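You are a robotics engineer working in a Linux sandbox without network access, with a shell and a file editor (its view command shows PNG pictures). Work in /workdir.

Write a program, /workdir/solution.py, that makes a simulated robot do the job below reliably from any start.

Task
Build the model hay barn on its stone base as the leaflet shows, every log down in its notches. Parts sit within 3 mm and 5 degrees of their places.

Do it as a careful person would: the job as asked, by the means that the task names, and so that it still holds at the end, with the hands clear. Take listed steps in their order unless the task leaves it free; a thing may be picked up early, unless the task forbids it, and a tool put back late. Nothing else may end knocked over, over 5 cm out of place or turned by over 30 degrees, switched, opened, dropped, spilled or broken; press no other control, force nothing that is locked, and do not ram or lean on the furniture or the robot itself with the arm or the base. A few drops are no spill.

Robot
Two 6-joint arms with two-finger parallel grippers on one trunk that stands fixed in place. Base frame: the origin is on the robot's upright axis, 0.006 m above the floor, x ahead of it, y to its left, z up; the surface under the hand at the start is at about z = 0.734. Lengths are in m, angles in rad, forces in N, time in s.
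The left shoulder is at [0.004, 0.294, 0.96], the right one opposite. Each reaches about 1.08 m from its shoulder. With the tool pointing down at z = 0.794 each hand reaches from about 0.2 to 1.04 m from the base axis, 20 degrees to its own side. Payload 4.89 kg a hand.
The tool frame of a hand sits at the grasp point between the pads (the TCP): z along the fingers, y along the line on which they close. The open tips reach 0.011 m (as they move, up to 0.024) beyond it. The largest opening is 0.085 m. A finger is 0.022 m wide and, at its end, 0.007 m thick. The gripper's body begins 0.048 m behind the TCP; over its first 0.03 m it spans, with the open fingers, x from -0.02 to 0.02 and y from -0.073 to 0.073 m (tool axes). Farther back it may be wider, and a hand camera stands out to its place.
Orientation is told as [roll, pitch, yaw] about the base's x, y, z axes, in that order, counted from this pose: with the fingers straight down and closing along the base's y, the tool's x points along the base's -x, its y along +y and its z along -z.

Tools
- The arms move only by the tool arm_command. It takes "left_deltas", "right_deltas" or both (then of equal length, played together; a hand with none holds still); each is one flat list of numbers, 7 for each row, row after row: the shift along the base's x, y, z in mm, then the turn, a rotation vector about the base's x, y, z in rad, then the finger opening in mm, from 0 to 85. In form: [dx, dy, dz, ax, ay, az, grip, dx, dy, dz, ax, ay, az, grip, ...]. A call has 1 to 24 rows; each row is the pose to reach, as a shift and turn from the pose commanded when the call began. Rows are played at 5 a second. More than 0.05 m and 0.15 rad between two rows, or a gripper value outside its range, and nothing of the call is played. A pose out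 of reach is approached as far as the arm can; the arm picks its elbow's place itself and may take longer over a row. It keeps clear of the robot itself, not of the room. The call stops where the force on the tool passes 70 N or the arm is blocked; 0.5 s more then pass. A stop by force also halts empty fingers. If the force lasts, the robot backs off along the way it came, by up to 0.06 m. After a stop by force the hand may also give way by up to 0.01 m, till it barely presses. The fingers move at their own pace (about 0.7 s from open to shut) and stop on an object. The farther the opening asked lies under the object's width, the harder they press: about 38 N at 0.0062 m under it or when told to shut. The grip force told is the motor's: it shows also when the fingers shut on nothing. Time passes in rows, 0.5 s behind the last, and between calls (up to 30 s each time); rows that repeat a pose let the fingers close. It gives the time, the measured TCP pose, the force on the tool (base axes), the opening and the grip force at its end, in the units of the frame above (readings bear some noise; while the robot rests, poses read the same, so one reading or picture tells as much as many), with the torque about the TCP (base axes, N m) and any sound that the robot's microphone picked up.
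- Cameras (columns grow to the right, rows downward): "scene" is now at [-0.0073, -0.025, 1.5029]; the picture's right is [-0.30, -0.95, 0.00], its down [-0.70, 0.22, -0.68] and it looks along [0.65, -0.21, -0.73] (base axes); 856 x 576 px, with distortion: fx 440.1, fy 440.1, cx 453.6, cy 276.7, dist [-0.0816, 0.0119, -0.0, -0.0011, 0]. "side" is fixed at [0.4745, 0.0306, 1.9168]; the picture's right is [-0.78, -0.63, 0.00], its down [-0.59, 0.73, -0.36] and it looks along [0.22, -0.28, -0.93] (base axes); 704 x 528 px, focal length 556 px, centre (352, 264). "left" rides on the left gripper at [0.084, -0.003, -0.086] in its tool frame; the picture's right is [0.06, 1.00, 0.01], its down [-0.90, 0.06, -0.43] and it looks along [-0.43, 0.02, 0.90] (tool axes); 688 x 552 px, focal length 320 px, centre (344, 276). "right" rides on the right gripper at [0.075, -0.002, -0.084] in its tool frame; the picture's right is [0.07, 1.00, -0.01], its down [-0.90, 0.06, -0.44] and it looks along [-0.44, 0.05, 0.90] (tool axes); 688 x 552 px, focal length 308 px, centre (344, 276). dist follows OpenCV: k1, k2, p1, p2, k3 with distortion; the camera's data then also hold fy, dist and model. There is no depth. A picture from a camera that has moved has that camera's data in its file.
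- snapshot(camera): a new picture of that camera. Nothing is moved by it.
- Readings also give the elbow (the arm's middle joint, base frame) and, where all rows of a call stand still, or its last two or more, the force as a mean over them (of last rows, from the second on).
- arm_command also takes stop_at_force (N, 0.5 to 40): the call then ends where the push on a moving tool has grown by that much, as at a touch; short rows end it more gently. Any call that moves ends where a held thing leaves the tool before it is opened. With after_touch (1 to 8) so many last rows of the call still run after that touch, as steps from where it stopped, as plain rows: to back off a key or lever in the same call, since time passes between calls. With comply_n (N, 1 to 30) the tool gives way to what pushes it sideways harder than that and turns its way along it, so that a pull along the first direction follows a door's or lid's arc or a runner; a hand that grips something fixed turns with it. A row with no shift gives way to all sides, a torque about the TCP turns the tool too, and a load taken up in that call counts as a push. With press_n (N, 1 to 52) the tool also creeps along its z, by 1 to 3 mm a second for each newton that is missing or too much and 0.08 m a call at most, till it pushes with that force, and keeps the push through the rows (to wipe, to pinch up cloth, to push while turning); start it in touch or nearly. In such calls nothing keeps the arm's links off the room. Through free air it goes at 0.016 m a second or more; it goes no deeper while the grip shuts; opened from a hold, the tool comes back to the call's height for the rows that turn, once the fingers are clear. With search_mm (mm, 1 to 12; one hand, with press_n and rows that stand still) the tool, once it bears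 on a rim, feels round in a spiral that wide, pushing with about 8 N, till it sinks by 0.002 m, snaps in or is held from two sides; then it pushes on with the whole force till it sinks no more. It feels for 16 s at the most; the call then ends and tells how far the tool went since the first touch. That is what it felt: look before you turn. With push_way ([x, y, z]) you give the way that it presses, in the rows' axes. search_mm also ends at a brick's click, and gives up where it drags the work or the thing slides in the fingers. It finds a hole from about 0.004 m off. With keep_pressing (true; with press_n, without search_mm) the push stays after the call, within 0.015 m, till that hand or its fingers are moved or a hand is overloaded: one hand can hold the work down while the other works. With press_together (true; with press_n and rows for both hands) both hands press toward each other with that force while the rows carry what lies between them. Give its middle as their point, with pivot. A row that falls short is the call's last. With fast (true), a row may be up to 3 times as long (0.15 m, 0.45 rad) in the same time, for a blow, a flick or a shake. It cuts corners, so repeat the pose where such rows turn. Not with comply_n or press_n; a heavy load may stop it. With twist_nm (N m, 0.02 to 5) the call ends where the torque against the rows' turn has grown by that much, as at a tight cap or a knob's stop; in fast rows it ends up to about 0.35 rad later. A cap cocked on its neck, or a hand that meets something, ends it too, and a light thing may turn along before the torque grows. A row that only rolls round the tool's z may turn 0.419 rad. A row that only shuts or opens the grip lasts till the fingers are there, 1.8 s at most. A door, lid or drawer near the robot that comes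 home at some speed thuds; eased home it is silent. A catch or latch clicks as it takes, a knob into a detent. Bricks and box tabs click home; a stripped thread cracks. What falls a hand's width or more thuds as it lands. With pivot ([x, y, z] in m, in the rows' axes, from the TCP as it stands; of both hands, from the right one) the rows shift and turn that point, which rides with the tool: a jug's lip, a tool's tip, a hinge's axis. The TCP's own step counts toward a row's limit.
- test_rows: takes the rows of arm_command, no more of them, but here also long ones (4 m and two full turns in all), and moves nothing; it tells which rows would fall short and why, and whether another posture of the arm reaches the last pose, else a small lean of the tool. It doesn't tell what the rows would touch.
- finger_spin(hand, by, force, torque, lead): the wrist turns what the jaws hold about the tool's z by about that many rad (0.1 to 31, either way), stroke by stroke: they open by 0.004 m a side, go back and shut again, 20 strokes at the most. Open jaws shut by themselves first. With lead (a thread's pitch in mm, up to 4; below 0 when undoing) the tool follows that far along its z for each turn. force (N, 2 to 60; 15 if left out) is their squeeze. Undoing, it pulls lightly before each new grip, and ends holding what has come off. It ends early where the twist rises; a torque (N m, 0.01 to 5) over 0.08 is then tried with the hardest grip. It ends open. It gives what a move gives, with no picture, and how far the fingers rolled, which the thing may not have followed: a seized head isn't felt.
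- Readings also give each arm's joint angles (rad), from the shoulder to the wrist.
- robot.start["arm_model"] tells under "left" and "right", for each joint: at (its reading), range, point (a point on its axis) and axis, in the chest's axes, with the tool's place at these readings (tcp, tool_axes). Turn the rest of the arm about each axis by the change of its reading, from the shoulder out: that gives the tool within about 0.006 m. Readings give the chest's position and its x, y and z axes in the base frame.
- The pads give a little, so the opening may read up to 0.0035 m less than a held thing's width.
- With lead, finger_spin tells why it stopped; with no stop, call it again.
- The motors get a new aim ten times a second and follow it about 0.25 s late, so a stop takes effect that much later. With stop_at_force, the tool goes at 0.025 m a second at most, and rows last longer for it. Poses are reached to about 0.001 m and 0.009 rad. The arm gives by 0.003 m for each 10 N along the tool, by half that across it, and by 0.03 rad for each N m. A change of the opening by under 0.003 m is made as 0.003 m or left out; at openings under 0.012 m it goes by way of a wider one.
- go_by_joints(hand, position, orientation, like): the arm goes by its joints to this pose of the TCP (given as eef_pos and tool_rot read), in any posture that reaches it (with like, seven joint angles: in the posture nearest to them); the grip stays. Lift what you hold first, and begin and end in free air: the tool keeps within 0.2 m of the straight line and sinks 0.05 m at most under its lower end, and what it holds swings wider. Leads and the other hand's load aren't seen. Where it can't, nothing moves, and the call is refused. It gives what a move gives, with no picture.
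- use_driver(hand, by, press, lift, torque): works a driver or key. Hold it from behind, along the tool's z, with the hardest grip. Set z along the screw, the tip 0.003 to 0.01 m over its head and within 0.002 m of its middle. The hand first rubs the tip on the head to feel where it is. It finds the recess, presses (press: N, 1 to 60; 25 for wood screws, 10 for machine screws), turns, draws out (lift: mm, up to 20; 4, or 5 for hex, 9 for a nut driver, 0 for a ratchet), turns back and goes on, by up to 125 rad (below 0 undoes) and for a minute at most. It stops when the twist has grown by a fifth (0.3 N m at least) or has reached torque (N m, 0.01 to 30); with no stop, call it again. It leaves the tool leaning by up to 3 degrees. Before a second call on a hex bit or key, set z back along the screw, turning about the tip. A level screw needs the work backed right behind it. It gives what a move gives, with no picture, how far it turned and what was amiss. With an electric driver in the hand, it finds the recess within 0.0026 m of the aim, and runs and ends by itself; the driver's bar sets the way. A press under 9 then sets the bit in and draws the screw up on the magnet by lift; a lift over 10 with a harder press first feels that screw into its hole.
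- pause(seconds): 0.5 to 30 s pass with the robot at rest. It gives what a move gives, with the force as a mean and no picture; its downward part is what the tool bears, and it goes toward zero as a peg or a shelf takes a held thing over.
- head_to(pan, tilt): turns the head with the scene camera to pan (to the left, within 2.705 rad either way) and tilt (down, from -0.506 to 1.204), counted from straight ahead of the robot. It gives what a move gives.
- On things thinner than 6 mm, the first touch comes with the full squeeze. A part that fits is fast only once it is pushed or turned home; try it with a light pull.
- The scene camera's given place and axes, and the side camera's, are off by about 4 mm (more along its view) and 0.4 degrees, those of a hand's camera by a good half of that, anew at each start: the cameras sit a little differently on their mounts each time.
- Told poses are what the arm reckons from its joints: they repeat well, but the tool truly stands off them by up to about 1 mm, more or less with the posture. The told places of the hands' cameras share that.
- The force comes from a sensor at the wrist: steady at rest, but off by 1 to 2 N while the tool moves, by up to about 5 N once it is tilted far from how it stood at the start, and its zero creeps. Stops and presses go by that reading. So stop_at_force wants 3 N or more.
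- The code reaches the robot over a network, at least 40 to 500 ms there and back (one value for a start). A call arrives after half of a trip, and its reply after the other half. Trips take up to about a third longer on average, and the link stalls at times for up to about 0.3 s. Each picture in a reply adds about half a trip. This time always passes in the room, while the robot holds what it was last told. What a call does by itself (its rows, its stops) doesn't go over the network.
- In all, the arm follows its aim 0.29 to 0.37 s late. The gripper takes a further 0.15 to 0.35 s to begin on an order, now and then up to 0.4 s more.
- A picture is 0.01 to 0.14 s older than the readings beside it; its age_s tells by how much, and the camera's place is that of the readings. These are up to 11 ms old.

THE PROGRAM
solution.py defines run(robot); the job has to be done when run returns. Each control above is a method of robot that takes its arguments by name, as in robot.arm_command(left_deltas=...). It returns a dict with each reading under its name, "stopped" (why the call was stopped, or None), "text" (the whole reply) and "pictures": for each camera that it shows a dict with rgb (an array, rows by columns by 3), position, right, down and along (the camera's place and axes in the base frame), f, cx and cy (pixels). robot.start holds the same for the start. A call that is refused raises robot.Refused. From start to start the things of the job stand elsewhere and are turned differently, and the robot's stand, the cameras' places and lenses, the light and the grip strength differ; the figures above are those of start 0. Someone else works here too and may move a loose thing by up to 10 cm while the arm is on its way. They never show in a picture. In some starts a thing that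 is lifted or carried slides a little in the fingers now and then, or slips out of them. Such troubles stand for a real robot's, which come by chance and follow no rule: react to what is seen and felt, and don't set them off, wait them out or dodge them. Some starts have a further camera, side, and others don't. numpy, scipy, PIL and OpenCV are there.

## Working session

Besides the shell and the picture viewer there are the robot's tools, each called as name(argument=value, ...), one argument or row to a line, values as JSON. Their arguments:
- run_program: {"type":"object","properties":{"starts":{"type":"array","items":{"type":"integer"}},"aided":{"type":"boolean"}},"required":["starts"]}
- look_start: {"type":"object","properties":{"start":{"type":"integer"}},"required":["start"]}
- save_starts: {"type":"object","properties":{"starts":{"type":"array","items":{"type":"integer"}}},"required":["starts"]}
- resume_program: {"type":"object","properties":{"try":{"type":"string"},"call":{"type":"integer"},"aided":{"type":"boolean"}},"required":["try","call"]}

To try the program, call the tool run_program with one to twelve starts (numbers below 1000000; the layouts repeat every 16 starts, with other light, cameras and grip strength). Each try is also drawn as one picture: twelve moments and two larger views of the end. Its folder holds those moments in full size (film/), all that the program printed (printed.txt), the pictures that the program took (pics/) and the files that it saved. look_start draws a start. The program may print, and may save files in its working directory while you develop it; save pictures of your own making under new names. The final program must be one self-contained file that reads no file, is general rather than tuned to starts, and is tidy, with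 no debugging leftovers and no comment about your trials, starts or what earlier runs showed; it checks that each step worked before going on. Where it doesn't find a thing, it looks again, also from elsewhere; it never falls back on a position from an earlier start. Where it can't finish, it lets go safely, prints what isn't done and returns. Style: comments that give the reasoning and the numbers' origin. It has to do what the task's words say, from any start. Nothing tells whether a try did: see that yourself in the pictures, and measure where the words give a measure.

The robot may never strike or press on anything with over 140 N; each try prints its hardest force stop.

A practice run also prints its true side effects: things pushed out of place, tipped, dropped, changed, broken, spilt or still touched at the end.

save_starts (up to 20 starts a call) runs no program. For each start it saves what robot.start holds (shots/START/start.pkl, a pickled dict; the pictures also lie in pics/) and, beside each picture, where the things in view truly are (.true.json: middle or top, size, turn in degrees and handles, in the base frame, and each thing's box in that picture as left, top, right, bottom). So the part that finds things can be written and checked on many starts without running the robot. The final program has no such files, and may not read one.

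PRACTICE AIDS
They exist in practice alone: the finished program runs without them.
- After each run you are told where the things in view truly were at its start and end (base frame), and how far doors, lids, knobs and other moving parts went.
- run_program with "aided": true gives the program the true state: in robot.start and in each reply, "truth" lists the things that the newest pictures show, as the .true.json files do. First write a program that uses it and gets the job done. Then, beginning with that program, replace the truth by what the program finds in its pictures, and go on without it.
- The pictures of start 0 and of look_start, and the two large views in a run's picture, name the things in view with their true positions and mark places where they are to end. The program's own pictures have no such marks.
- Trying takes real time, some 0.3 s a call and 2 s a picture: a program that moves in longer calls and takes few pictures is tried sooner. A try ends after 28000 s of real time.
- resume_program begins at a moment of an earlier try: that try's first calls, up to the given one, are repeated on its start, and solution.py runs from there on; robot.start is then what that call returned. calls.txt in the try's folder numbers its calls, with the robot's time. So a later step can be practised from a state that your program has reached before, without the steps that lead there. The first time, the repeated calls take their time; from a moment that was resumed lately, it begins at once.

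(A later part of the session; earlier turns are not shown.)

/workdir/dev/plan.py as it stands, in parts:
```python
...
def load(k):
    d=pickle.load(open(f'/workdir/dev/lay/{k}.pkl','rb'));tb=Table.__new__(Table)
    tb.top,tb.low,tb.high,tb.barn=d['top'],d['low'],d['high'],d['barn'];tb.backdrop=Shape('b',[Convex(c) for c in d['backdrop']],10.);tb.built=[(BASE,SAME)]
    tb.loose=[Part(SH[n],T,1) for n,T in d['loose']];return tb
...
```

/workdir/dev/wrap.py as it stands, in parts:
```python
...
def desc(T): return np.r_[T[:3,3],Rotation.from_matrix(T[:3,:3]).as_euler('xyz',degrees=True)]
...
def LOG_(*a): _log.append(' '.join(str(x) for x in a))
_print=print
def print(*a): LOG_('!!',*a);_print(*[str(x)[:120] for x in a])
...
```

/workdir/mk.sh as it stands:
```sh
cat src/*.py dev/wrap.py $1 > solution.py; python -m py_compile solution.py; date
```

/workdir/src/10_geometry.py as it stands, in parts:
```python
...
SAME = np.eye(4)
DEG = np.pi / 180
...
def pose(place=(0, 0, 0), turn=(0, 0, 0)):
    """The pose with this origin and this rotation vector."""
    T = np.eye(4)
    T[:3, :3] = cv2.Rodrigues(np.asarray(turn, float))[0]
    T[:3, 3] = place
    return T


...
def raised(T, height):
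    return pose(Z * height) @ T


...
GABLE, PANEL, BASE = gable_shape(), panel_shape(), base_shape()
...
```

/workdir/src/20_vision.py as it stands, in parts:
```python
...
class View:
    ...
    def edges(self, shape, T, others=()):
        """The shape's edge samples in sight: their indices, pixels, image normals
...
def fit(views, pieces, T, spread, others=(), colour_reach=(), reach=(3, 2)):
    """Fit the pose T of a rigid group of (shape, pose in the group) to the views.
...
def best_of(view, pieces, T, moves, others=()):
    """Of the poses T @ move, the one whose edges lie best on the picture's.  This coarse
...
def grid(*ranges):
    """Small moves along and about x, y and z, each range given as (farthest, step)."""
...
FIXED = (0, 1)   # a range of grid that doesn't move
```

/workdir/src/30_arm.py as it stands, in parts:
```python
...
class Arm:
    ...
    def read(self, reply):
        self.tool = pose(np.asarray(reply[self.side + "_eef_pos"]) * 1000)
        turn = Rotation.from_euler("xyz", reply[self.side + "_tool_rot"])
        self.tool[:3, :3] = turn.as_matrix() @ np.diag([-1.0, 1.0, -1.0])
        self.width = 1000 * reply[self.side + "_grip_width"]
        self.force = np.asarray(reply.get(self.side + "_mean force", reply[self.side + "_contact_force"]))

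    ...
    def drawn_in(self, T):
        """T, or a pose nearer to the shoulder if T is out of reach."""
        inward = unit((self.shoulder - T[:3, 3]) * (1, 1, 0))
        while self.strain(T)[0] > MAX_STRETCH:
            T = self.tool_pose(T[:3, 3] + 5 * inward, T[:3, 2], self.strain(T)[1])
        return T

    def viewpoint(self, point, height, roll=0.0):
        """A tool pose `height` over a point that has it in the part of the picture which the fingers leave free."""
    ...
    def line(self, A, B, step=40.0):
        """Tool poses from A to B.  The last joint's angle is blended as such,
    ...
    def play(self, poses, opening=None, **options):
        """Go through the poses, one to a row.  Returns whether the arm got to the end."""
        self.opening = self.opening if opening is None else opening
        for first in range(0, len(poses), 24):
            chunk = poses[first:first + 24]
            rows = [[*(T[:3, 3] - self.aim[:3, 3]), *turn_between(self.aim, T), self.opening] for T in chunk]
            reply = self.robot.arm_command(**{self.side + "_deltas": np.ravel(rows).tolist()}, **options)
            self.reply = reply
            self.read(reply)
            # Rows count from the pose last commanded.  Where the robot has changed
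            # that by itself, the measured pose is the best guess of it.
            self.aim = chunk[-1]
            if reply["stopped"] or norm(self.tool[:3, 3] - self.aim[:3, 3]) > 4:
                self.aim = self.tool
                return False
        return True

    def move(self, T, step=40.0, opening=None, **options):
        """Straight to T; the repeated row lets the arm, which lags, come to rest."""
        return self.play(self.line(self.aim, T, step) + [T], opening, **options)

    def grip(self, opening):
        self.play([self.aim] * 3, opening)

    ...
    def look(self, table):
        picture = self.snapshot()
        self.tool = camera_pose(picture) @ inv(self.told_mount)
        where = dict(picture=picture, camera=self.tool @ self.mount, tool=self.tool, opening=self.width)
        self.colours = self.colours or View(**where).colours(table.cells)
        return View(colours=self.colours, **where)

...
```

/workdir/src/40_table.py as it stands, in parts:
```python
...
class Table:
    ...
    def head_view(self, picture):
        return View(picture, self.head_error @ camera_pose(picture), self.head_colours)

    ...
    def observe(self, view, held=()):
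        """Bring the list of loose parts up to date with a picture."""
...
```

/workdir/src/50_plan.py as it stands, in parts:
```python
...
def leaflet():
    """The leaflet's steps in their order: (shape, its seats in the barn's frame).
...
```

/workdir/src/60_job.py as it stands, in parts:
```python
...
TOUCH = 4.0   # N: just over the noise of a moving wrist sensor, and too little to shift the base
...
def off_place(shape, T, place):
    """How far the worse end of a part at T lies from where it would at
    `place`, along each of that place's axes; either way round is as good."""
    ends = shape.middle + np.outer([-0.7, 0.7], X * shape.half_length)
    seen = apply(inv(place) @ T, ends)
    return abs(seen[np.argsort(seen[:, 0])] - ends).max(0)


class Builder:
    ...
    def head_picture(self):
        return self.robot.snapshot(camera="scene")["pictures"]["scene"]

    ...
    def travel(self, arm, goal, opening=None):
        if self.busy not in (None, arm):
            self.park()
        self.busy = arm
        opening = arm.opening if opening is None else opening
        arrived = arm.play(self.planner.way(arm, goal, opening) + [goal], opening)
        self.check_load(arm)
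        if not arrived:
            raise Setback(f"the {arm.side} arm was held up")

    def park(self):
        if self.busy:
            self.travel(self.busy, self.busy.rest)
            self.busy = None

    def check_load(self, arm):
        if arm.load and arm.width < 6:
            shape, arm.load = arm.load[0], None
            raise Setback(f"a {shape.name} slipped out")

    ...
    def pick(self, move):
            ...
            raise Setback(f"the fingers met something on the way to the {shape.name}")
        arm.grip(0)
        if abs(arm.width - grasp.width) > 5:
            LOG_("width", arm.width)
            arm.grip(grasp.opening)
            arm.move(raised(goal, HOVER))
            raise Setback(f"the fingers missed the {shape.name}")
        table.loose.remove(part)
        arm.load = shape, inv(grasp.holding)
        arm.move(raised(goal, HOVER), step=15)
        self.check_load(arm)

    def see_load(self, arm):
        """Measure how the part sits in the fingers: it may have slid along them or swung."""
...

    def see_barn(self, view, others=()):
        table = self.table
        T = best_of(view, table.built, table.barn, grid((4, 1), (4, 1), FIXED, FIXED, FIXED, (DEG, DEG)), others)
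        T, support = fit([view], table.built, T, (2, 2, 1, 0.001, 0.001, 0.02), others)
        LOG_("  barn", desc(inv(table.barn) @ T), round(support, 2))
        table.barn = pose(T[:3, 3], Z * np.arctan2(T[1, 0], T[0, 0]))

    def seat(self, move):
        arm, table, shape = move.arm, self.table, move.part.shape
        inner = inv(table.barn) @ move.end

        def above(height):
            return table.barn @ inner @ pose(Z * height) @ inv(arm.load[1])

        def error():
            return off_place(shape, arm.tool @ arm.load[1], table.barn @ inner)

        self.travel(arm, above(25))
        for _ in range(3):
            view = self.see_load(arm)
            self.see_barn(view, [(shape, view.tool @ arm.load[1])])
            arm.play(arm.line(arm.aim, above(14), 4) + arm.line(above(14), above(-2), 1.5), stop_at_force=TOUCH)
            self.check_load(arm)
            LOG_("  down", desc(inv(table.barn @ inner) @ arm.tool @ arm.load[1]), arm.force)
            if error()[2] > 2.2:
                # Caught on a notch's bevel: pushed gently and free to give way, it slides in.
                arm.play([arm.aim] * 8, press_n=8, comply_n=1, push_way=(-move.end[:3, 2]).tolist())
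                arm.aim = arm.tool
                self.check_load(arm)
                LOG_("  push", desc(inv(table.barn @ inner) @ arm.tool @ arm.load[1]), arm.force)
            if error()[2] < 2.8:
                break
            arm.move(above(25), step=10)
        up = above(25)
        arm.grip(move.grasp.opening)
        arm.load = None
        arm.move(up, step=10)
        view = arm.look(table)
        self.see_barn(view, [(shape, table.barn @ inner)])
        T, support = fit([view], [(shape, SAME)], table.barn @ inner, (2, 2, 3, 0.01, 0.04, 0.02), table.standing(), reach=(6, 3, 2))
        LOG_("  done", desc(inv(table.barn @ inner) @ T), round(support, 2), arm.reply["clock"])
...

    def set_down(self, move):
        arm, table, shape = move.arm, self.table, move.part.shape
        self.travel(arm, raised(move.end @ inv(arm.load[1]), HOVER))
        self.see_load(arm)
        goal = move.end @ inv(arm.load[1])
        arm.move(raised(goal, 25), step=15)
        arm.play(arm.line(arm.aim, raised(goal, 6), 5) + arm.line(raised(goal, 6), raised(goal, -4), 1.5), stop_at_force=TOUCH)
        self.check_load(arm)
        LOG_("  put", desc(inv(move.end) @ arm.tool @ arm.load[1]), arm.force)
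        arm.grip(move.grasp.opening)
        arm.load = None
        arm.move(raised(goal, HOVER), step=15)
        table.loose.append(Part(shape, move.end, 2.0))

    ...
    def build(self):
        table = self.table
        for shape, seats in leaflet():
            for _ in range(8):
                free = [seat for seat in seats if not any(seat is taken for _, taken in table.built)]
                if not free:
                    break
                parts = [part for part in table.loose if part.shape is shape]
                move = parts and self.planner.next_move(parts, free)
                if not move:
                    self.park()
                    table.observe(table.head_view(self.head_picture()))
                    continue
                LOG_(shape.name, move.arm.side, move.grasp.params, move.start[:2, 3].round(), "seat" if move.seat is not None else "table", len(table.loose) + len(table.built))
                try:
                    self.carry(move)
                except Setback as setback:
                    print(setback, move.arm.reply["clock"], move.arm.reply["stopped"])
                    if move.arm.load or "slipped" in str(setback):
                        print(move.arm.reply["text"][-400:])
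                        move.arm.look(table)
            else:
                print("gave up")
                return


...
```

```bash
cd /workdir && cat dev/wrap.py dev/dv.py dev/plan.py dev/t10.py dev/mklay.py; ls runs; ls runs/009*; cat runs/009_*0*/log.txt | head -100
```

```text
import pickle as _pk, time as _time, traceback as _tb
np.set_printoptions(precision=1,suppress=True,linewidth=170)
def desc(T): return np.r_[T[:3,3],Rotation.from_matrix(T[:3,:3]).as_euler('xyz',degrees=True)]
_log=[];_views=[]
def LOG_(*a): _log.append(' '.join(str(x) for x in a))
_print=print
def print(*a): LOG_('!!',*a);_print(*[str(x)[:120] for x in a])
def _state(tb): return dict(top=tb.top.copy(),low=tb.low,high=tb.high,barn=tb.barn.copy(),backdrop=[s.corners for s in tb.backdrop.solids],loose=[(q.shape.name,q.T,q.grain) for q in tb.loose],built=[(s.name,T) for s,T in tb.built])
def _rec(v,tb,colours,opening,load,side):
    p=dict(v.picture);p['rgb']=cv2.imencode('.png',p['rgb'])[1]
    _views.append(dict(picture=p,camera=v.camera,tool=v.tool,colours=colours,opening=opening,side=side,load=load and (load[0].name,load[1]),table=_state(tb) if hasattr(tb,'loose') else None));LOG_(f'      [view {len(_views)-1} {side}]')
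_look=Arm.look
def _look2(self,table):
    v=_look(self,table);_rec(v,table,self.colours,self.width,self.load,self.side);return v
Arm.look=_look2
_obs=Table.observe
def _obs2(self,view,*a,**k):
    if view.tool is None:_rec(view,self,self.head_colours,0,None,'head')
    return _obs(self,view,*a,**k)
Table.observe=_obs2
class _Spy:
    def __init__(s,r): s.r=r;s.n=0
    def __getattr__(s,k):
        f=getattr(s.r,k)
        if k in('start','Refused'): return f
        def g(**kw):
            d=f(**kw);s.n+=1;st=d.get('stopped') or ''
            extra=[l for l in d['text'].split('\n') if not l.startswith(('clock','left_','right_','chest','head pan','taken')) and 'changed by as much' not in l and 'joints allow' not in l and l.strip()]
            if extra: LOG_('    call',s.n,d.get('clock'),d.get('left_grip_width'),d.get('right_grip_width'),' | '.join(extra)[:400])
            return d
        return g
_run=run
def run(robot):
    t=_time.process_time()
    try: _run(_Spy(robot))
    except Exception: LOG_(_tb.format_exc());_print(_tb.format_exc()[-700:])
    LOG_('cpu',_time.process_time()-t)
    open('log.txt','w').write('\n'.join(_log)+'\n')
    for i in range(0,len(_views),10): _pk.dump(_views[i:i+10],open(f'views{i//10:02d}.pkl','wb'))
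import glob, json, pickle, sys, os, time
exec(''.join(open(f).read() for f in sorted(glob.glob('/workdir/src/*.py'))))
np.set_printoptions(precision=2,suppress=True,linewidth=170)
def loadpk(f):
    return list(pickle.load(open(f,'rb'))['pictures'].items())[0]
def loadpng(f):
    p=json.load(open(f[:-4]+'.json')); p['rgb']=cv2.imread(f)[...,::-1].copy(); return p
def toolT(d,h):
    T=pose(np.array(d[h+'_eef_pos'])*1000); T[:3,:3]=Rotation.from_euler('xyz',d[h+'_tool_rot']).as_matrix()@np.diag([-1.,1,-1]); return T
def mounts(s):
    d=pickle.load(open(f'/workdir/shots/{s}/start.pkl','rb'))
    return {h:inv(toolT(d,h))@camera_pose(d['pictures'][h]) for h in ('left','right')}
def mkview(p,mount,opening=85):
    C=camera_pose(p); return View(p,C,tool=C@inv(mount),opening=opening)
def draw(view,items,scale=2,res=True):
    im=cv2.resize(view.picture['rgb'][...,::-1],None,fx=scale,fy=scale,interpolation=cv2.INTER_CUBIC)
    cs,_=cv2.findContours(cv2.resize((~view.clear).astype(np.uint8),None,fx=scale,fy=scale,interpolation=0),cv2.RETR_LIST,cv2.CHAIN_APPROX_SIMPLE)
    cv2.drawContours(im,cs,-1,(255,0,255),1)
    for i,(s,T) in enumerate(items):
        m=view.match(s,T,2,items[:i]+items[i+1:]); r=m.misses(T)
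        for q,e,w in zip(view.project(apply(T,m.points)),r,m.weight):
            cv2.circle(im,tuple(np.rint(((q+.5)*scale-.5)*8).astype(int).tolist()),8 if scale>1 else 4,(255,128,0) if w<.1 else (0,255,0) if abs(e)<.9 else (0,0,255),-1,cv2.LINE_AA,3)
    return im
def flatpose(x,y,z,yaw): return pose((x,y,z),Z*yaw*DEG)
def desc(T): return np.r_[T[:3,3],Rotation.from_matrix(T[:3,:3]).as_euler('xyz',degrees=True)]
SH={'short log':SHORT,'long log':LONG,'gable':GABLE,'roof panel':PANEL,'barn base':BASE}
def truth(s):
    th={}
    for f in glob.glob(f'/workdir/shots/{s}/pics/*.true.json'):
        for t in json.load(open(f))['things']: th[(t['name'],tuple(t['centre']))]=t
    return [(SH[t['name']],flatpose(t['centre'][0]*1000,t['centre'][1]*1000,t['foot_top_z'][0]*1000,t['yaw'])) for t in th.values()]
STARTS=sorted(int(x) for x in os.listdir('/workdir/shots'))
COL={'short log':(255,0,0),'long log':(0,0,255),'gable':(0,255,0),'roof panel':(255,0,255)}
def drawmap(view,tb,scale=1):
    im=cv2.resize(view.picture['rgb'][...,::-1],None,fx=scale,fy=scale,interpolation=cv2.INTER_CUBIC)
    for sh,T in [(p.shape,p.T) for p in tb.loose]+tb.standing()+[(tb.backdrop,tb.top)]:
        for q in view.edges(sh,T)[1]: cv2.circle(im,tuple(np.rint((q+.5)*scale-.5).astype(int).tolist()),0,COL.get(sh.name,(0,255,255)),-1)
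    c=tb.cells
    for q in view.project(np.vstack([c[0],c[-1],c[:,0],c[:,-1]]))[::3].clip(-1e4,1e4): cv2.circle(im,tuple(np.rint(q*scale).astype(int).tolist()),1,(255,255,255),-1)
    return im
def score(tb,th):
    miss=[];err=[0];used=[]
    for sh,T in th:
        if sh is BASE: continue
        c=[p for p in tb.loose if p.shape is sh and norm(p.T[:2,3]-T[:2,3])<25]
        if c: err.append(norm(c[0].T[:2,3]-T[:2,3]));used.append(c[0])
        else: miss.append((sh.name,T[:2,3].round().tolist()))
    return f"n {[sum(p.shape is s for p in tb.loose) for s in (SHORT,LONG,GABLE,PANEL)]} err med {np.median(err):.1f} max {max(err):.1f} miss {miss}"
def LOG_(*a): print(*a)
SH['stone base']=BASE
def mktable(d):
    tb=Table.__new__(Table);tb.top,tb.low,tb.high,tb.barn=d['top'],d['low'],d['high'],d['barn'];tb.backdrop=Shape('b',[Convex(c) for c in d['backdrop']],10.)
    tb.built=[(SH[n],T) for n,T in d['built']];tb.loose=[Part(SH[n],T,g) for n,T,g in d['loose']];return tb
def rec(run,i):
    d=pickle.load(open(glob.glob(f'/workdir/runs/{run}*/views{i//10:02d}.pkl')[0],'rb'))[i%10];d['picture']['rgb']=cv2.imdecode(d['picture']['rgb'],1)
    return View(d['picture'],d['camera'],d['colours'],d['tool'],d['opening']),mktable(d['table']),d
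exec(open('/workdir/dev/dv.py').read())
import copy
class Fake:
    def __init__(s): s.start=pickle.load(open('/workdir/shots/0/start.pkl','rb'))
    def snapshot(s,camera): return s.start
arms=[Arm(Fake(),h) for h in ('left','right')]
def load(k):
    d=pickle.load(open(f'/workdir/dev/lay/{k}.pkl','rb'));tb=Table.__new__(Table)
    tb.top,tb.low,tb.high,tb.barn=d['top'],d['low'],d['high'],d['barn'];tb.backdrop=Shape('b',[Convex(c) for c in d['backdrop']],10.);tb.built=[(BASE,SAME)]
    tb.loose=[Part(SH[n],T,1) for n,T in d['loose']];return tb
def simulate(tb):
    pl=Planner(tb,arms);out=[]
    for shape,seats in leaflet():
        n=0
        while seats:
            m=pl.next_move([p for p in tb.loose if p.shape is shape],seats);n+=1
            if m is None or n>8:
                out.append(f'**FAIL {shape.name} seatings={len(pl.seatings(shape,seats))} {[desc(p.T)[[0,1,5]].round().tolist() for p in tb.loose if p.shape is shape]}**');tb.built+=[(shape,s) for s in seats];break
            tb.loose.remove(m.part);g=m.grasp.params
            out.append(shape.name[0]+m.arm.side[0].upper()+('' if g==(0,0,0) else '(%d,%d,%d)'%g)+('>' if m.seat is None else ''))
            if m.seat is None: tb.loose.append(Part(shape,m.end,1))
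            else: tb.built.append((shape,m.seat));seats=[s for s in seats if s is not m.seat]
    return ' '.join(out)
if __name__=='__main__':
    for k in map(int,sys.argv[1:]) if sys.argv[1:] else range(16):
        t=time.time();print(k,simulate(load(k)),round(time.time()-t,1))
exec(open('/workdir/dev/dv.py').read())
np.set_printoptions(precision=1)
ALL=[(sh,T) for sh,ss in leaflet() for T in ss]
for run in ('009_start2','009_start0'):
  B0=None
  for i in range(70):
    try: v,tb,d=rec(run,i)
    except IndexError: break
    if not d['load']: continue
    B0=tb.barn if B0 is None else B0
    built=[(BASE,SAME)]+[min(ALL,key=lambda a:norm(a[1]-T)) for sh,T in tb.built[1:]]
    held=[(SH[d['load'][0]],v.tool@d['load'][1])]
    st=[(s,tb.barn@T) for s,T in built]
    n=len(v.edges(BASE,B0,st[1:]+held)[0])
    B,s1=fit([v],built[:1],B0,(1.5,1.5,.5,.001,.001,.01),st[1:]+held,reach=(4,3,2))
    T,s2=fit([v],built[-3:],tb.barn,(2,2,.5,.001,.001,.02),st[:-3]+held,reach=(4,3,2))
    print(d['side'][0],len(built),'base',desc(inv(B0)@B)[[0,1,2,5]],round(s1,2),n,'lean',desc(inv(B)@T)[[0,1,2,5]],round(s2,2))
    if run=='009_start2' and len(built)==14: cv2.imwrite('v/a.png',draw(v,[(BASE,B)]+[(s,T@P) for s,P in built[1:]]+held))
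exec(open('/workdir/dev/dv.py').read())
for k in map(int,sys.argv[1:]):
    th=truth(k);known=[Part(sh,T,.01) for sh,T in th if sh is not BASE];extra={};keep=None
    for s in [s for s in STARTS if s%16==k]:
        d=pickle.load(open(f'shots/{s}/start.pkl','rb'));p=d['pictures']['scene'];tb=Table(p)
        tb.barn=[T for sh,T in truth(s) if sh is BASE][0];tb.find_top(tb.head_view(p),tb.barn[2,3]);keep=keep or tb
        for c in ('side','left','right','scene'):
            if c not in d['pictures'] or len(extra)==2: continue
            p=d['pictures'][c];kw=dict(picture=p,camera=camera_pose(p),tool=toolT(d,c) if c in('left','right') else None)
            tb.loose=[];tb.observe(View(colours=View(**kw).colours(tb.cells),**kw))
            for q in tb.loose:
                if q.shape in(GABLE,PANEL) and all(norm((q.middle-o.middle)[:2])>35 for o in known): extra.setdefault(q.shape.name,q)
    tb=keep
    for q in extra.values(): q.T=flatpose(*q.T[:2,3],tb.height,desc(q.T)[5])
    print(k,len(known),{n:desc(q.T)[[0,1,5]].round() for n,q in extra.items()},tb.high-tb.low,tb.backdrop.solids[0].corners[[0,4],:2].ravel()-np.r_[tb.low,tb.low])
    pickle.dump(dict(top=tb.top,low=tb.low,high=tb.high,barn=tb.barn,backdrop=[s.corners for s in tb.backdrop.solids],loose=[(q.shape.name,q.T) for q in known+list(extra.values())]),open(f'dev/lay/{k}.pkl','wb'))
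002_start0
003_start0
005_start16
007_start0
008_start101
008_start108
008_start111
008_start113
009_start0
009_start2
runs/009_start0:
calls.txt
film
film.png
log.txt
pics
printed.txt
solution.py
views00.pkl
views01.pkl
views02.pkl
views03.pkl
views04.pkl
views05.pkl

runs/009_start2:
calls.txt
film
film.png
log.txt
pics
printed.txt
solution.py
views00.pkl
views01.pkl
views02.pkl
views03.pkl
views04.pkl
views05.pkl
    call 4 4.6 0.0853 0.0853 left joints allow a turn about the tool's z of: [2.967, -2.967]
    call 6 7.8 0.0853 0.0853 right joints allow a turn about the tool's z of: [2.967, -2.967]
    call 9 14.0 0.0853 0.0853 right joints allow a turn about the tool's z of: [2.967, -2.967]
      [view 0 right]
base [ 598.6 -147.7  733.4    0.1    0.   135.4] 0.9
      [view 1 head]
short log right (0, 0, 0) [ 669. -328.] seat 18
    call 11 23.6 0.0853 0.0704 right joints allow a turn about the tool's z of: [3.316, -2.618]
      [view 2 right]
 pick True [ 0.1 -2.6  0.9  0.  -0.1  0.2] 0.87
    call 13 26.6 0.0853 0.0325 right joints allow a turn about the tool's z of: [3.316, -2.618]
    call 14 29.9 0.0853 0.0325 right joints allow a turn about the tool's z of: [3.316, -2.618]
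    call 15 32.2 0.0853 0.022 right joints allow a turn about the tool's z of: [3.316, -2.618]
    call 16 34.1 0.0853 0.022 right joints allow a turn about the tool's z of: [3.316, -2.618]
    call 17 37.3 0.0853 0.022 right joints allow a turn about the tool's z of: [3.665, -2.269]
      [view 3 right]
  held [ 0.3 -0.  -4.7 -0.   0.3 -0. ] 0.89 22.0
  barn [-0.5  0.5  0.9 -0.   0.   0. ] 0.83
    call 19 41.8 0.0853 0.022 right joints allow a turn about the tool's z of: [3.665, -2.269]
  down [ 0.5 -0.3  1.1 -0.1  0.  -0.1] [0.8 0.3 0.4]
    call 20 44.7 0.0853 0.0319 right joints allow a turn about the tool's z of: [3.665, -2.269]
    call 21 46.5 0.0853 0.0319 right joints allow a turn about the tool's z of: [3.665, -2.269]
      [view 4 right]
  barn [-0.  -0.3  0.1  0.   0.   0. ] 0.85
  done [-0.2 -0.2  0.6  0.1  0.2 -0.1] 0.91 46.5
    call 23 48.5 0.0853 0.0319 right joints allow a turn about the tool's z of: [3.665, -2.269]
short log right (0, 0, 0) [738. 113.] seat 18
    call 24 51.5 0.0853 0.0701 right joints allow a turn about the tool's z of: [2.618, -3.491]
      [view 5 right]
 pick True [ 3.3  1.5  0.8  0.  -0.  -0.2] 0.88
    call 26 54.4 0.0853 0.0319 right joints allow a turn about the tool's z of: [2.618, -3.491]
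    call 27 57.8 0.0853 0.0319 right joints allow a turn about the tool's z of: [2.618, -3.491]
    call 28 60.2 0.0853 0.022 right joints allow a turn about the tool's z of: [2.618, -3.491]
    call 29 62.1 0.0853 0.022 right joints allow a turn about the tool's z of: [2.618, -3.491]
    call 30 65.3 0.0853 0.022 right joints allow a turn about the tool's z of: [3.491, -2.618]
      [view 6 right]
  held [ 0.8  0.1  1.5 -0.   0.2 -0. ] 0.9 22.0
  barn [ 0.1 -0.   0.4 -0.1  0.  -0. ] 0.75
    call 32 70.0 0.0853 0.022 right joints allow a turn about the tool's z of: [3.491, -2.618]
  down [ 0.   0.2  0.2  0.4 -0.   0. ] [0.9 0.5 1.4]
    call 33 71.9 0.0853 0.0316 right joints allow a turn about the tool's z of: [3.491, -2.618]
    call 34 73.7 0.0853 0.0316 right joints allow a turn about the tool's z of: [3.491, -2.618]
      [view 7 right]
  barn [-0.1 -0.  -0.1 -0.   0.   0. ] 0.76
  done [-0.2  0.2  0.2  0.1  0.2  0. ] 0.92 73.7
    call 36 75.7 0.0853 0.0316 right joints allow a turn about the tool's z of: [3.491, -2.618]
long log left (0, 0, 0) [716.   4.] seat 18
    call 37 79.8 0.0853 0.0316 right joints allow a turn about the tool's z of: [2.967, -2.967]
    call 38 83.6 0.0704 0.0316 left joints allow a turn about the tool's z of: [3.491, -2.618]
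      [view 8 left]
 pick True [ 3.3 -0.3  1.1  0.  -0.1 -0.4] 0.97
    call 40 86.7 0.0325 0.0316 left joints allow a turn about the tool's z of: [3.316, -2.618]
    call 41 90.1 0.0325 0.0316 left joints allow a turn about the tool's z of: [3.316, -2.618]
    call 42 92.3 0.022 0.0316 left joints allow a turn about the tool's z of: [3.316, -2.618]
    call 43 94.2 0.022 0.0316 left joints allow a turn about the tool's z of: [3.316, -2.618]
    call 44 96.7 0.022 0.0316 left joints allow a turn about the tool's z of: [2.793, -3.142]
      [view 9 left]
  held [-0.2  0.  -0.2  0.  -0.   0.1] 0.94 22.0
  barn [-0.2  0.5 -0.2  0.   0.1  0.1] 0.75
    call 46 101.3 0.022 0.0316 left joints allow a turn about the tool's z of: [2.793, -3.142]
  down [ 0.5  0.1  0.6  0.  -0.2 -0.1] [ 0.2 -0.2  1.1]
    call 47 103.2 0.0316 0.0316 left joints allow a turn about the tool's z of: [2.793, -3.142]
    call 48 105.0 0.0316 0.0316 left joints allow a turn about the tool's z of: [2.793, -3.142]
      [view 10 left]
  barn [-0.3  0.1  0.1 -0.   0.  -0.1] 0.77
  done [-0.6 -0.2  1.  -0.  -0.2  0.1] 0.92 105.0
    call 50 107.0 0.0316 0.0316 left joints allow a turn about the tool's z of: [2.793, -3.142]
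long log left (0, 0, 0) [737.  63.] seat 18
    call 51 109.4 0.0707 0.0316 left joints allow a turn about the tool's z of: [3.142, -2.793]
      [view 11 left]
 pick True [ 0.   0.  -0.1 -0.   0.1 -0.1] 0.97
    call 53 111.8 0.0316 0.0316 left joints allow a turn about the tool's z of: [3.142, -2.793]
    call 54 115.2 0.0316 0.0316 left joints allow a turn about the tool's z of: [3.142, -2.793]
    call 55 117.6 0.022 0.0316 left joints allow a turn about the tool's z of: [3.142, -2.793]
    call 56 119.6 0.022 0.0316 left joints allow a turn about the tool's z of: [3.142, -2.793]
    call 57 123.6 0.022 0.0316 left joints allow a turn about the tool's z of: [2.967, -3.142]
      [view 12 left]
  held [ 0.  -0.  -0.3 -0.1 -0.1 -0. ] 0.88 22.0
  barn [ 0.1 -0.4 -0.4 -0.   0.1  0. ] 0.8
    call 59 128.2 0.022 0.0316 left joints allow a turn about the tool's z of: [2.967, -3.142]
  down [-0.3 -0.4  0.7  0.3 -0.   0. ] [-0.1  0.2  0.8]
    call 60 130.2 0.0316 0.0316 left joints allow a turn about the tool's z of: [2.967, -3.142]
    call 61 132.0 0.0316 0.0316 left joints allow a turn about the tool's z of: [2.967, -3.142]
      [view 13 left]
  barn [-0.1  0.1 -0.   0.   0.   0. ] 0.77
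  done [-0.7 -0.7  1.5  0.  -0.2  0. ] 0.89 132.0
    call 63 134.0 0.0316 0.0316 left joints allow a turn about the tool's z of: [2.967, -3.142]
short log right (0, 0, 0) [ 780. -474.] seat 18
    call 64 138.9 0.0316 0.0316 left joints allow a turn about the tool's z of: [2.967, -2.967]
    call 65 142.3 0.0316 0.0707 right joints allow a turn about the tool's z of: [2.793, -3.142]
      [view 14 right]
 pick True [ 3.3 -2.1  1.1  0.  -0.   0.5] 0.92
    call 67 145.2 0.0316 0.0316 right joints allow a turn about the tool's z of: [2.793, -3.142]
    call 68 148.5 0.0316 0.0316 right joints allow a turn about the tool's z of: [2.793, -3.142]
    call 69 150.7 0.0316 0.022 right joints allow a turn about the tool's z of: [2.793, -3.142]
    call 70 152.7 0.0316 0.022 right joints allow a turn about the tool's z of: [2.793, -3.142]
    call 71 156.9 0.0316 0.022 right joints allow a turn about the tool's z of: [3.665, -2.269]
      [view 15 right]
  held [ 0.9  0.  -5.6  0.   0.1 -0.1] 0.92 22.0
  barn [ 0.5  0.1  0.3 -0.1 -0.  -0. ] 0.81
```

View /workdir/start0/pics/000_scene.png

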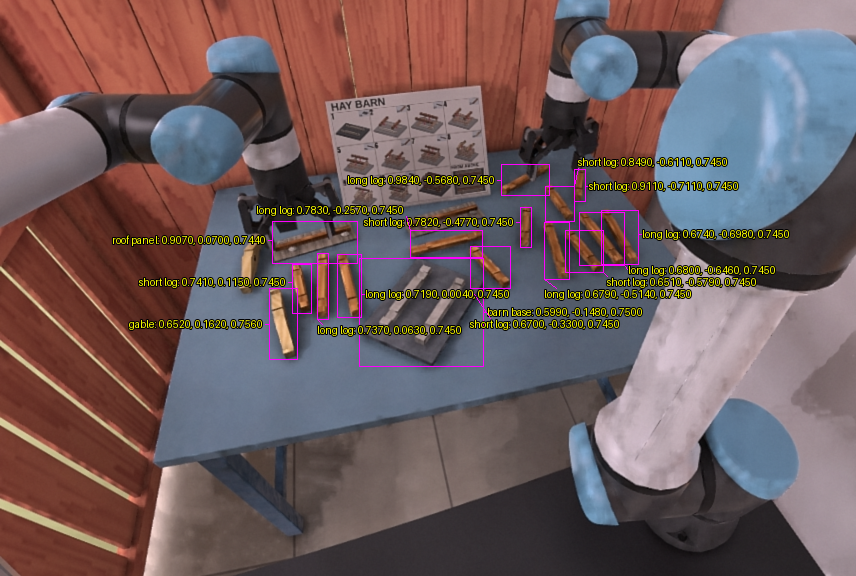

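```bash
cd /workdir && grep -v "joints allow" runs/009_start0/log.txt | sed -n 40,200p | cut -c1-220; grep -n "left the tool\|heard" runs/009_start0/log.txt | cut -c1-300
```

```text
  down [-0.3 -0.4  0.7  0.3 -0.   0. ] [-0.1  0.2  0.8]
      [view 13 left]
  barn [-0.1  0.1 -0.   0.   0.   0. ] 0.77
  done [-0.7 -0.7  1.5  0.  -0.2  0. ] 0.89 132.0
short log right (0, 0, 0) [ 780. -474.] seat 18
      [view 14 right]
 pick True [ 3.3 -2.1  1.1  0.  -0.   0.5] 0.92
      [view 15 right]
  held [ 0.9  0.  -5.6  0.   0.1 -0.1] 0.92 22.0
  barn [ 0.5  0.1  0.3 -0.1 -0.  -0. ] 0.81
  down [-0.2  0.3  1.5 -0.1  0.   0.1] [ 0.9 -0.4  0.9]
      [view 16 right]
  barn [-0.1  0.2  0.  -0.1 -0.   0. ] 0.84
  done [-0.8  0.1  1.4  0.   0.4  0.2] 0.92 164.8
short log right (0, 0, 0) [ 651. -575.] seat 18
      [view 17 right]
 pick True [-1.2 -4.2  1.3  0.  -0.2 -0.4] 0.88
      [view 18 right]
  held [ 0.8 -0.  -0.1  0.1  0.4 -0.1] 0.87 22.0
  barn [-0.3  0.1  0.5 -0.1  0.   0. ] 0.85
  down [ 0.3  0.1  0.7  0.   0.2 -0.3] [ 0.1 -0.2  1. ]
      [view 19 right]
  barn [ 0.2 -0.1 -0.2 -0.1 -0.  -0. ] 0.86
  done [ 0.2  0.1  0.3  0.1 -0.1 -0.2] 0.9 194.3
long log right (0, 0, 0) [ 780. -254.] seat 18
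      [view 20 right]
 pick True [ 1.5  2.9  1.8  0.  -0.1 -0.6] 0.92
!! a long log slipped out 212.1 stopped in row 5 (right hand): the held thing left the tool; the commanded pose is now the measured one
!! nt angles: [0.044, 0.761, 0.0, 1.353, 2.114, 1.574, 1.566]
right_elbow: [0.353, -0.4001, 1.2679]
chest position: [0.0001, -0.0, 0.9601]
chest axes: [[1.0, 0.0, 0.0], [0.0, 1.0, 0.0], [0.0, 0.0, 1.0]]
head pan, tilt: [-0.199, 0.798]
stopped in row 5 (right hand): the held thing left the tool; the commanded pose is now the measured one
      [view 21 right]
long log right (0, 0, 0) [ 679. -515.] seat 17
      [view 22 right]
 pick True [-0.1 -0.1  0.4 -0.   0.1  0. ] 0.89
      [view 23 right]
  held [-0.2  0.1  0.7  0.  -0.3  0. ] 0.86 22.0
  barn [ 0.4  0.   0.  -0.  -0.1 -0.2] 0.79
  down [ 0.1  0.   1.4  0.2 -0.4  0.2] [ 0.6 -0.1  0.5]
      [view 24 right]
  barn [-0.3  0.1  0.4  0.  -0.1  0. ] 0.77
  done [ 0.5  0.1  0.8 -0.   0.2  0.2] 0.95 239.1
long log right (0, 0, 0) [ 679. -642.] seat 17
      [view 25 right]
 pick True [ 0.4 -4.2  1.1 -0.   0.1 -0.1] 0.98
!! a long log slipped out 257.6 stopped in row 12 (right hand): the held thing left the tool; the commanded pose is now the measured one
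!! 9, 0.0, 1.817, 2.229, 1.573, 0.307]
right_elbow: [0.2319, -0.4361, 1.348]
chest position: [0.0001, -0.0002, 0.9601]
chest axes: [[1.0, 0.0, 0.0], [0.0, 1.0, 0.0002], [0.0, -0.0002, 1.0]]
head pan, tilt: [-0.199, 0.798]
heard: thud
stopped in row 12 (right hand): the held thing left the tool; the commanded pose is now the measured one
      [view 26 right]
long log right (0, 0, 0) [ 674. -693.] seat 16
      [view 27 right]
 pick True [ 0.3 -4.5  1.1  0.   0.   0.2] 0.99
      [view 28 right]
  held [-0.3  0.   0.   0.1 -0.4 -0.2] 0.88 22.0
  barn [ 0.1  0.1  0.8 -0.1 -0.1  0.1] 0.72
  down [ 0.1  0.7  0.3 -0.1 -0.3 -0.2] [ 0.3 -0.1  1.1]
      [view 29 right]
  barn [-0.1  0.1 -0.5 -0.  -0.1 -0. ] 0.75
  done [ 0.6  0.1  0.4 -0.   0.2 -0.1] 0.94 285.6
short log right (0, 0, 0) [ 846. -607.] seat 16
      [view 30 right]
 pick True [ 2.8 -4.2  1.2  0.  -0.1  0. ] 0.89
      [view 31 right]
  held [ 0.7  0.   0.4  0.1  0.  -0.1] 0.89 22.0
  barn [-0.2 -0.4 -0.1 -0.  -0.   0.1] 0.83
  down [-0.7 -0.   1.1  0.3  0.2  0. ] [ 0.4 -0.4  1.4]
      [view 32 right]
  barn [-0.1  0.3 -0.3 -0.1 -0.1 -0.2] 0.82
  done [-0.9 -0.2  1.2 -0.   0.3  0.2] 0.9 315.5
short log right (0, 0, 0) [ 907. -706.] seat 16
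      [view 33 right]
 pick True [ 5.5 -2.6  1.4  0.  -0.1 -0.3] 0.85
      [view 34 right]
  held [ 0.9 -0.   0.2  0.1  0.1 -0.1] 0.88 22.0
  barn [-0.2 -0.1  0.3 -0.1 -0.   0. ] 0.74
  down [ 0.2 -0.2  1.1 -0.2  0.1  0.2] [0.5 0.  0.6]
      [view 35 right]
  barn [-0.2  0.2 -0.1 -0.1 -0.1  0. ] 0.77
  done [ 0.1  0.   0.2  0.1 -0.1  0.2] 0.92 348.7
long log right (0, -16, 0) [ 980. -565.] seat 16
      [view 36 right]
 pick False [ 4.8  2.6  0.8  0.   0.  -0.2] 0.94
      [view 37 right]
  held [ 0.9  0.   0.3  0.1 -0.2 -0. ] 0.82 22.0
  barn [ 0.1 -0.5 -0.  -0.  -0.2  0.1] 0.72
  down [-0.3 -0.   3.9  0.1 -0.1 -0.2] [ 1.1  0.8 -0.6]
  push [-0.2  0.3  1.   0.2 -0.   0.1] [0.6 0.3 6.3]
      [view 38 right]
  barn [ 1.1  0.3  0.4 -0.  -0.1 -0.1] 0.63
  done [0.1 0.4 1.1 0.1 0.2 0.2] 0.88 384.2
      [view 39 head]
long log right (0, 0, 0) [ 660. -432.] seat 17
!! the right arm was held up 393.9 None
long log right (0, 0, 0) [ 660. -432.] seat 17
      [view 40 right]
 pick True [ 1.3 -2.7  1.1  0.   0.  -0. ] 0.97
      [view 41 right]
  held [ 0.4 -0.  -0.6 -0.2  0.1 -0. ] 0.92 22.0
  barn [-0.8 -0.1  0.6 -0.1 -0.1  0.2] 0.8
  down [ 0.4 -0.2  0.5 -0.1  0.   0.3] [ 0.7 -0.2  1. ]
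      [view 42 right]
  barn [ 0.3 -0.2 -0.2 -0.1 -0.1  0.1] 0.71
  done [ 0.3 -0.4  0.4  0.1  0.2  0.2] 0.93 418.7
gable right (0, 0, 0) [650. 160.] seat 17
      [view 43 right]
 pick True [ 1.3  1.8  1.3 -0.1 -0.3 -0. ] 0.98
      [view 44 right]
  held [ 0.4  0.   0.1  0.   0.2 -0. ] 0.98 22.0
  barn [-0.2  0.2 -0.2  0.1  0.  -0.1] 0.75
  down [ 0.3 -0.   1.1  0.1 -0.1 -0.1] [ 0.5 -0.7  1. ]
      [view 45 right]
  barn [ 0.1 -0.   0.1  0.1  0.  -0. ] 0.76
  done [-0.2 -0.3  0.8  0.1 -0.2 -0.1] 0.97 445.8
gable left (0, 0, 0) [861. 224.] seat 16
      [view 46 left]
 pick True [ 6.2  4.7  1.3  0.  -0.5  0. ] 0.99
      [view 47 left]
  held [-0.3 -0.1 -0.8 -0.3  0.4  0.1] 0.87 22.0
  barn [ 0.4 -0.5  0.1  0.  -0.   0.1] 0.75
  down [ 0.2 -0.2 -0.4 -0.1  0.2 -0.5] [-0.3  0.4  2.5]
      [view 48 left]
  barn [-0.  -0.2  0.  -0.  -0.  -0. ] 0.73
  done [ 0.5 -0.2  0.4  0.  -0.4 -0.5] 0.97 479.8
      [view 49 head]
      [view 50 head]
      [view 51 head]
      [view 52 head]
      [view 53 head]
      [view 54 head]
      [view 55 head]
      [view 56 head]
!! gave up
cpu 32.77178455
136:    call 96 212.1 0.0316 0.0 right joints allow a turn about the tool's z of: [1.396, -4.538] | stopped in row 5 (right hand): the held thing left the tool; the commanded pose is now the measured one
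137:!! a long log slipped out 212.1 stopped in row 5 (right hand): the held thing left the tool; the commanded pose is now the measured one
144:stopped in row 5 (right hand): the held thing left the tool; the commanded pose is now the measured one
174:    call 117 257.6 0.0316 0.0 right joints allow a turn about the tool's z of: [2.618, -3.316] | heard: thud | stopped in row 12 (right hand): the held thing left the tool; the commanded pose is now the measured one
175:!! a long log slipped out 257.6 stopped in row 12 (right hand): the held thing left the tool; the commanded pose is now the measured one
182:heard: thud
183:stopped in row 12 (right hand): the held thing left the tool; the commanded pose is now the measured one
```

View /workdir/runs/009_start2/film.png

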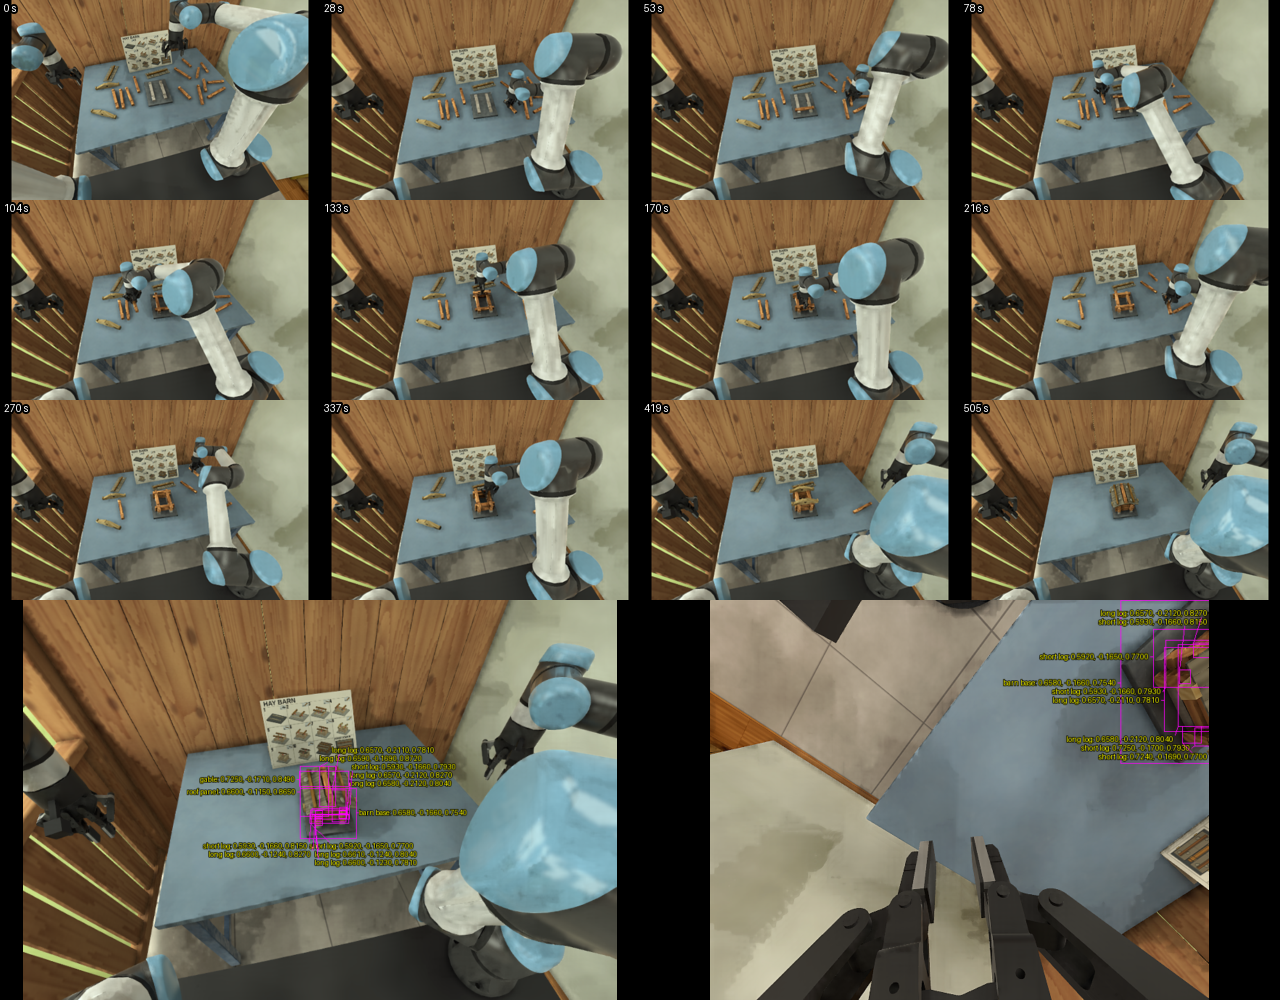

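```bash
cd /workdir && python - <<'E'
import re
def sub(f,a,b,n=1):
    s=open(f).read(); assert a in s,(f,a); open(f,'w').write(s.replace(a,b,n))
sub('src/30_arm.py','''            self.aim = chunk[-1]
            if reply["stopped"] or norm(self.tool[:3, 3] - self.aim[:3, 3]) > 4:
                self.aim = self.tool
                return False
        return True
''','''            self.aim = chunk[-1]
            if reply["stopped"]:
                break
        if reply["stopped"] or norm(self.tool[:3, 3] - self.aim[:3, 3]) > 4:
            LOG_("   short by", desc(inv(self.aim) @ self.tool)) if not reply["stopped"] else 0
            self.aim = self.tool
            return False
        return True
''')
s=open('src/60_job.py').read()
a=s.index('    def see_barn(');b=s.index('    def set_down(')
s=s[:a]+'''    def see_barn(self, view, others=()):
        """Measure the base, and the uppermost parts, which may lean a little: the notches have
        play.  Returns the barn's pose as these tell it, and how far the base lies off that."""
        table = self.table
        standing, upper = table.standing(), max(len(table.built) - 3, 0)
        T = best_of(view, table.built, table.barn, grid((4, 1), (4, 1), FIXED, FIXED, FIXED, (DEG, DEG)), others)
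        top, support = fit([view], table.built[upper:], T, (2, 2, 0.7, 0.001, 0.001, 0.02), [*standing[:upper], *others])
        base, base_support = fit([view], table.built[:1], table.barn, (1.5, 1.5, 0.5, 0.001, 0.001, 0.01),
                                 [*standing[1:], *others], reach=(4, 3, 2))
        n = len(view.edges(BASE, base, [*standing[1:], *others])[0])
        LOG_("  base", desc(inv(table.barn) @ base)[[0, 1, 2, 5]], round(base_support, 2), n, "lean", desc(inv(base) @ top)[[0, 1, 2, 5]], round(support, 2))
        if base_support < 0.6 or n < 80:
            return top, np.zeros(3)
        table.barn = pose(base[:3, 3], Z * np.arctan2(base[1, 0], base[0, 0]))
        return top, (base - top)[:3, 3] * (1, 1, 0)

    def seat(self, move):
        arm, table, shape = move.arm, self.table, move.part.shape
        inner = inv(table.barn) @ move.end
        top = table.barn

        def above(height):
            return top @ inner @ pose(Z * height) @ inv(arm.load[1])

        def error():
            return off_place(shape, arm.tool @ arm.load[1], top @ inner)

        self.travel(arm, above(25))
        for attempt in range(3):
            view = self.see_load(arm)
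            top, upright = self.see_barn(view, [(shape, view.tool @ arm.load[1])])
            arm.play(arm.line(arm.aim, above(14), 4) + arm.line(above(14), above(-2), 1.5), stop_at_force=TOUCH)
            self.check_load(arm)
            LOG_("  down", desc(inv(top @ inner) @ arm.tool @ arm.load[1]), arm.force)
            if error()[2] > 2.5:
                # Caught on a notch's bevel: pushed gently and free to give way, it slides in.
                arm.play([arm.aim] * 8, press_n=8, comply_n=1, push_way=(-move.end[:3, 2]).tolist())
                arm.aim = arm.tool
                self.check_load(arm)
                LOG_("  push", desc(inv(top @ inner) @ arm.tool @ arm.load[1]), arm.force)
            if error()[2] > 2.8:
                arm.play([arm.aim] * 4, press_n=8, search_mm=3, push_way=(-move.end[:3, 2]).tolist())
                arm.aim = arm.tool
                self.check_load(arm)
                LOG_("  search", desc(inv(top @ inner) @ arm.tool @ arm.load[1]), arm.force)
            if error()[2] < 2.8:
                break
            if attempt < 2:
                arm.move(above(25), step=10)
        up = above(25)
        shift = (above(0)[:3, 3] + upright - arm.tool[:3, 3]) * (1, 1, 0)
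        if shape is not PANEL and norm(shift) > 0.6:
            arm.move(pose(shift.clip(-2, 2)) @ arm.aim, step=1)
            LOG_("  true", shift, desc(inv(top @ inner) @ arm.tool @ arm.load[1]), arm.force)
        arm.grip(move.grasp.opening)
        arm.load = None
        arm.move(up, step=10)
        view = arm.look(table)
        top, upright = self.see_barn(view, [(shape, top @ inner)])
        T, support = fit([view], [(shape, SAME)], top @ inner, (2, 2, 3, 0.01, 0.04, 0.02), table.standing(), reach=(6, 3, 2))
        LOG_("  done", desc(inv(pose(upright) @ top @ inner) @ T), round(support, 2), arm.reply["clock"])
        table.built.append((shape, move.seat))
        arm.move(arm.drawn_in(raised(arm.aim, 25)))

    def look_round(self, arm, point):
        middle = arm.viewpoint(point, 280)
        views = []
        for shift in (0 * X, 45 * X, 45 * Y, -45 * X, -45 * Y):
            self.travel(arm, arm.drawn_in(middle @ pose(shift)), opening=85)
            views.append(arm.look(self.table))
        return views

    def search(self, shape):
        table = self.table
        self.park()
        table.observe(table.head_view(self.head_picture()))
        for y, x in itertools.product((280, 0, -300, -600), (850, 600)):
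            if any(part.shape is shape for part in table.loose):
                return
            arm = self.arms[y < -100]
            self.travel(arm, arm.viewpoint(np.array([x, y, table.height]), 280), opening=85)
            table.observe(arm.look(table))

'''+s[b:]
s=s.replace('''                    self.park()
                    table.observe(table.head_view(self.head_picture()))
                    continue''','''                    if parts or searched:
                        print("gave up", shape.name, len(parts))
                        return
                    searched = True
                    self.search(shape)
                    continue
                searched = False''').replace('''        for shape, seats in leaflet():
            for _ in range(8):''','''        searched = False
        for shape, seats in leaflet():
            for _ in range(10):''').replace('''                    if move.arm.load or "slipped" in str(setback):
                        print(move.arm.reply["text"][-400:])
                        move.arm.look(table)
''','''                    if "slipped" in str(setback):
                        LOG_("drop at", desc(move.arm.tool), "barn", desc(inv(table.barn) @ move.arm.tool))
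                        for view in self.look_round(move.arm, np.r_[move.arm.tool[:2, 3], table.height])[:1]:
                            table.observe(view)
''').replace('''        arm.load = shape, inv(grasp.holding)
''','''        arm.load = shape, inv(grasp.holding)
        LOG_("  gripped", arm.reply["clock"], arm.width, arm.force)
''')
open('src/60_job.py','w').write(s)
sub('dev/wrap.py',"def print(*a): LOG_('!!',*a);_print(*[str(x)[:120] for x in a])","def print(*a): LOG_('!!',*a);_print(*[str(x)[:50] for x in a[:2]])")
E
sh mk.sh
```

```text
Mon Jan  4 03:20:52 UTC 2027
```

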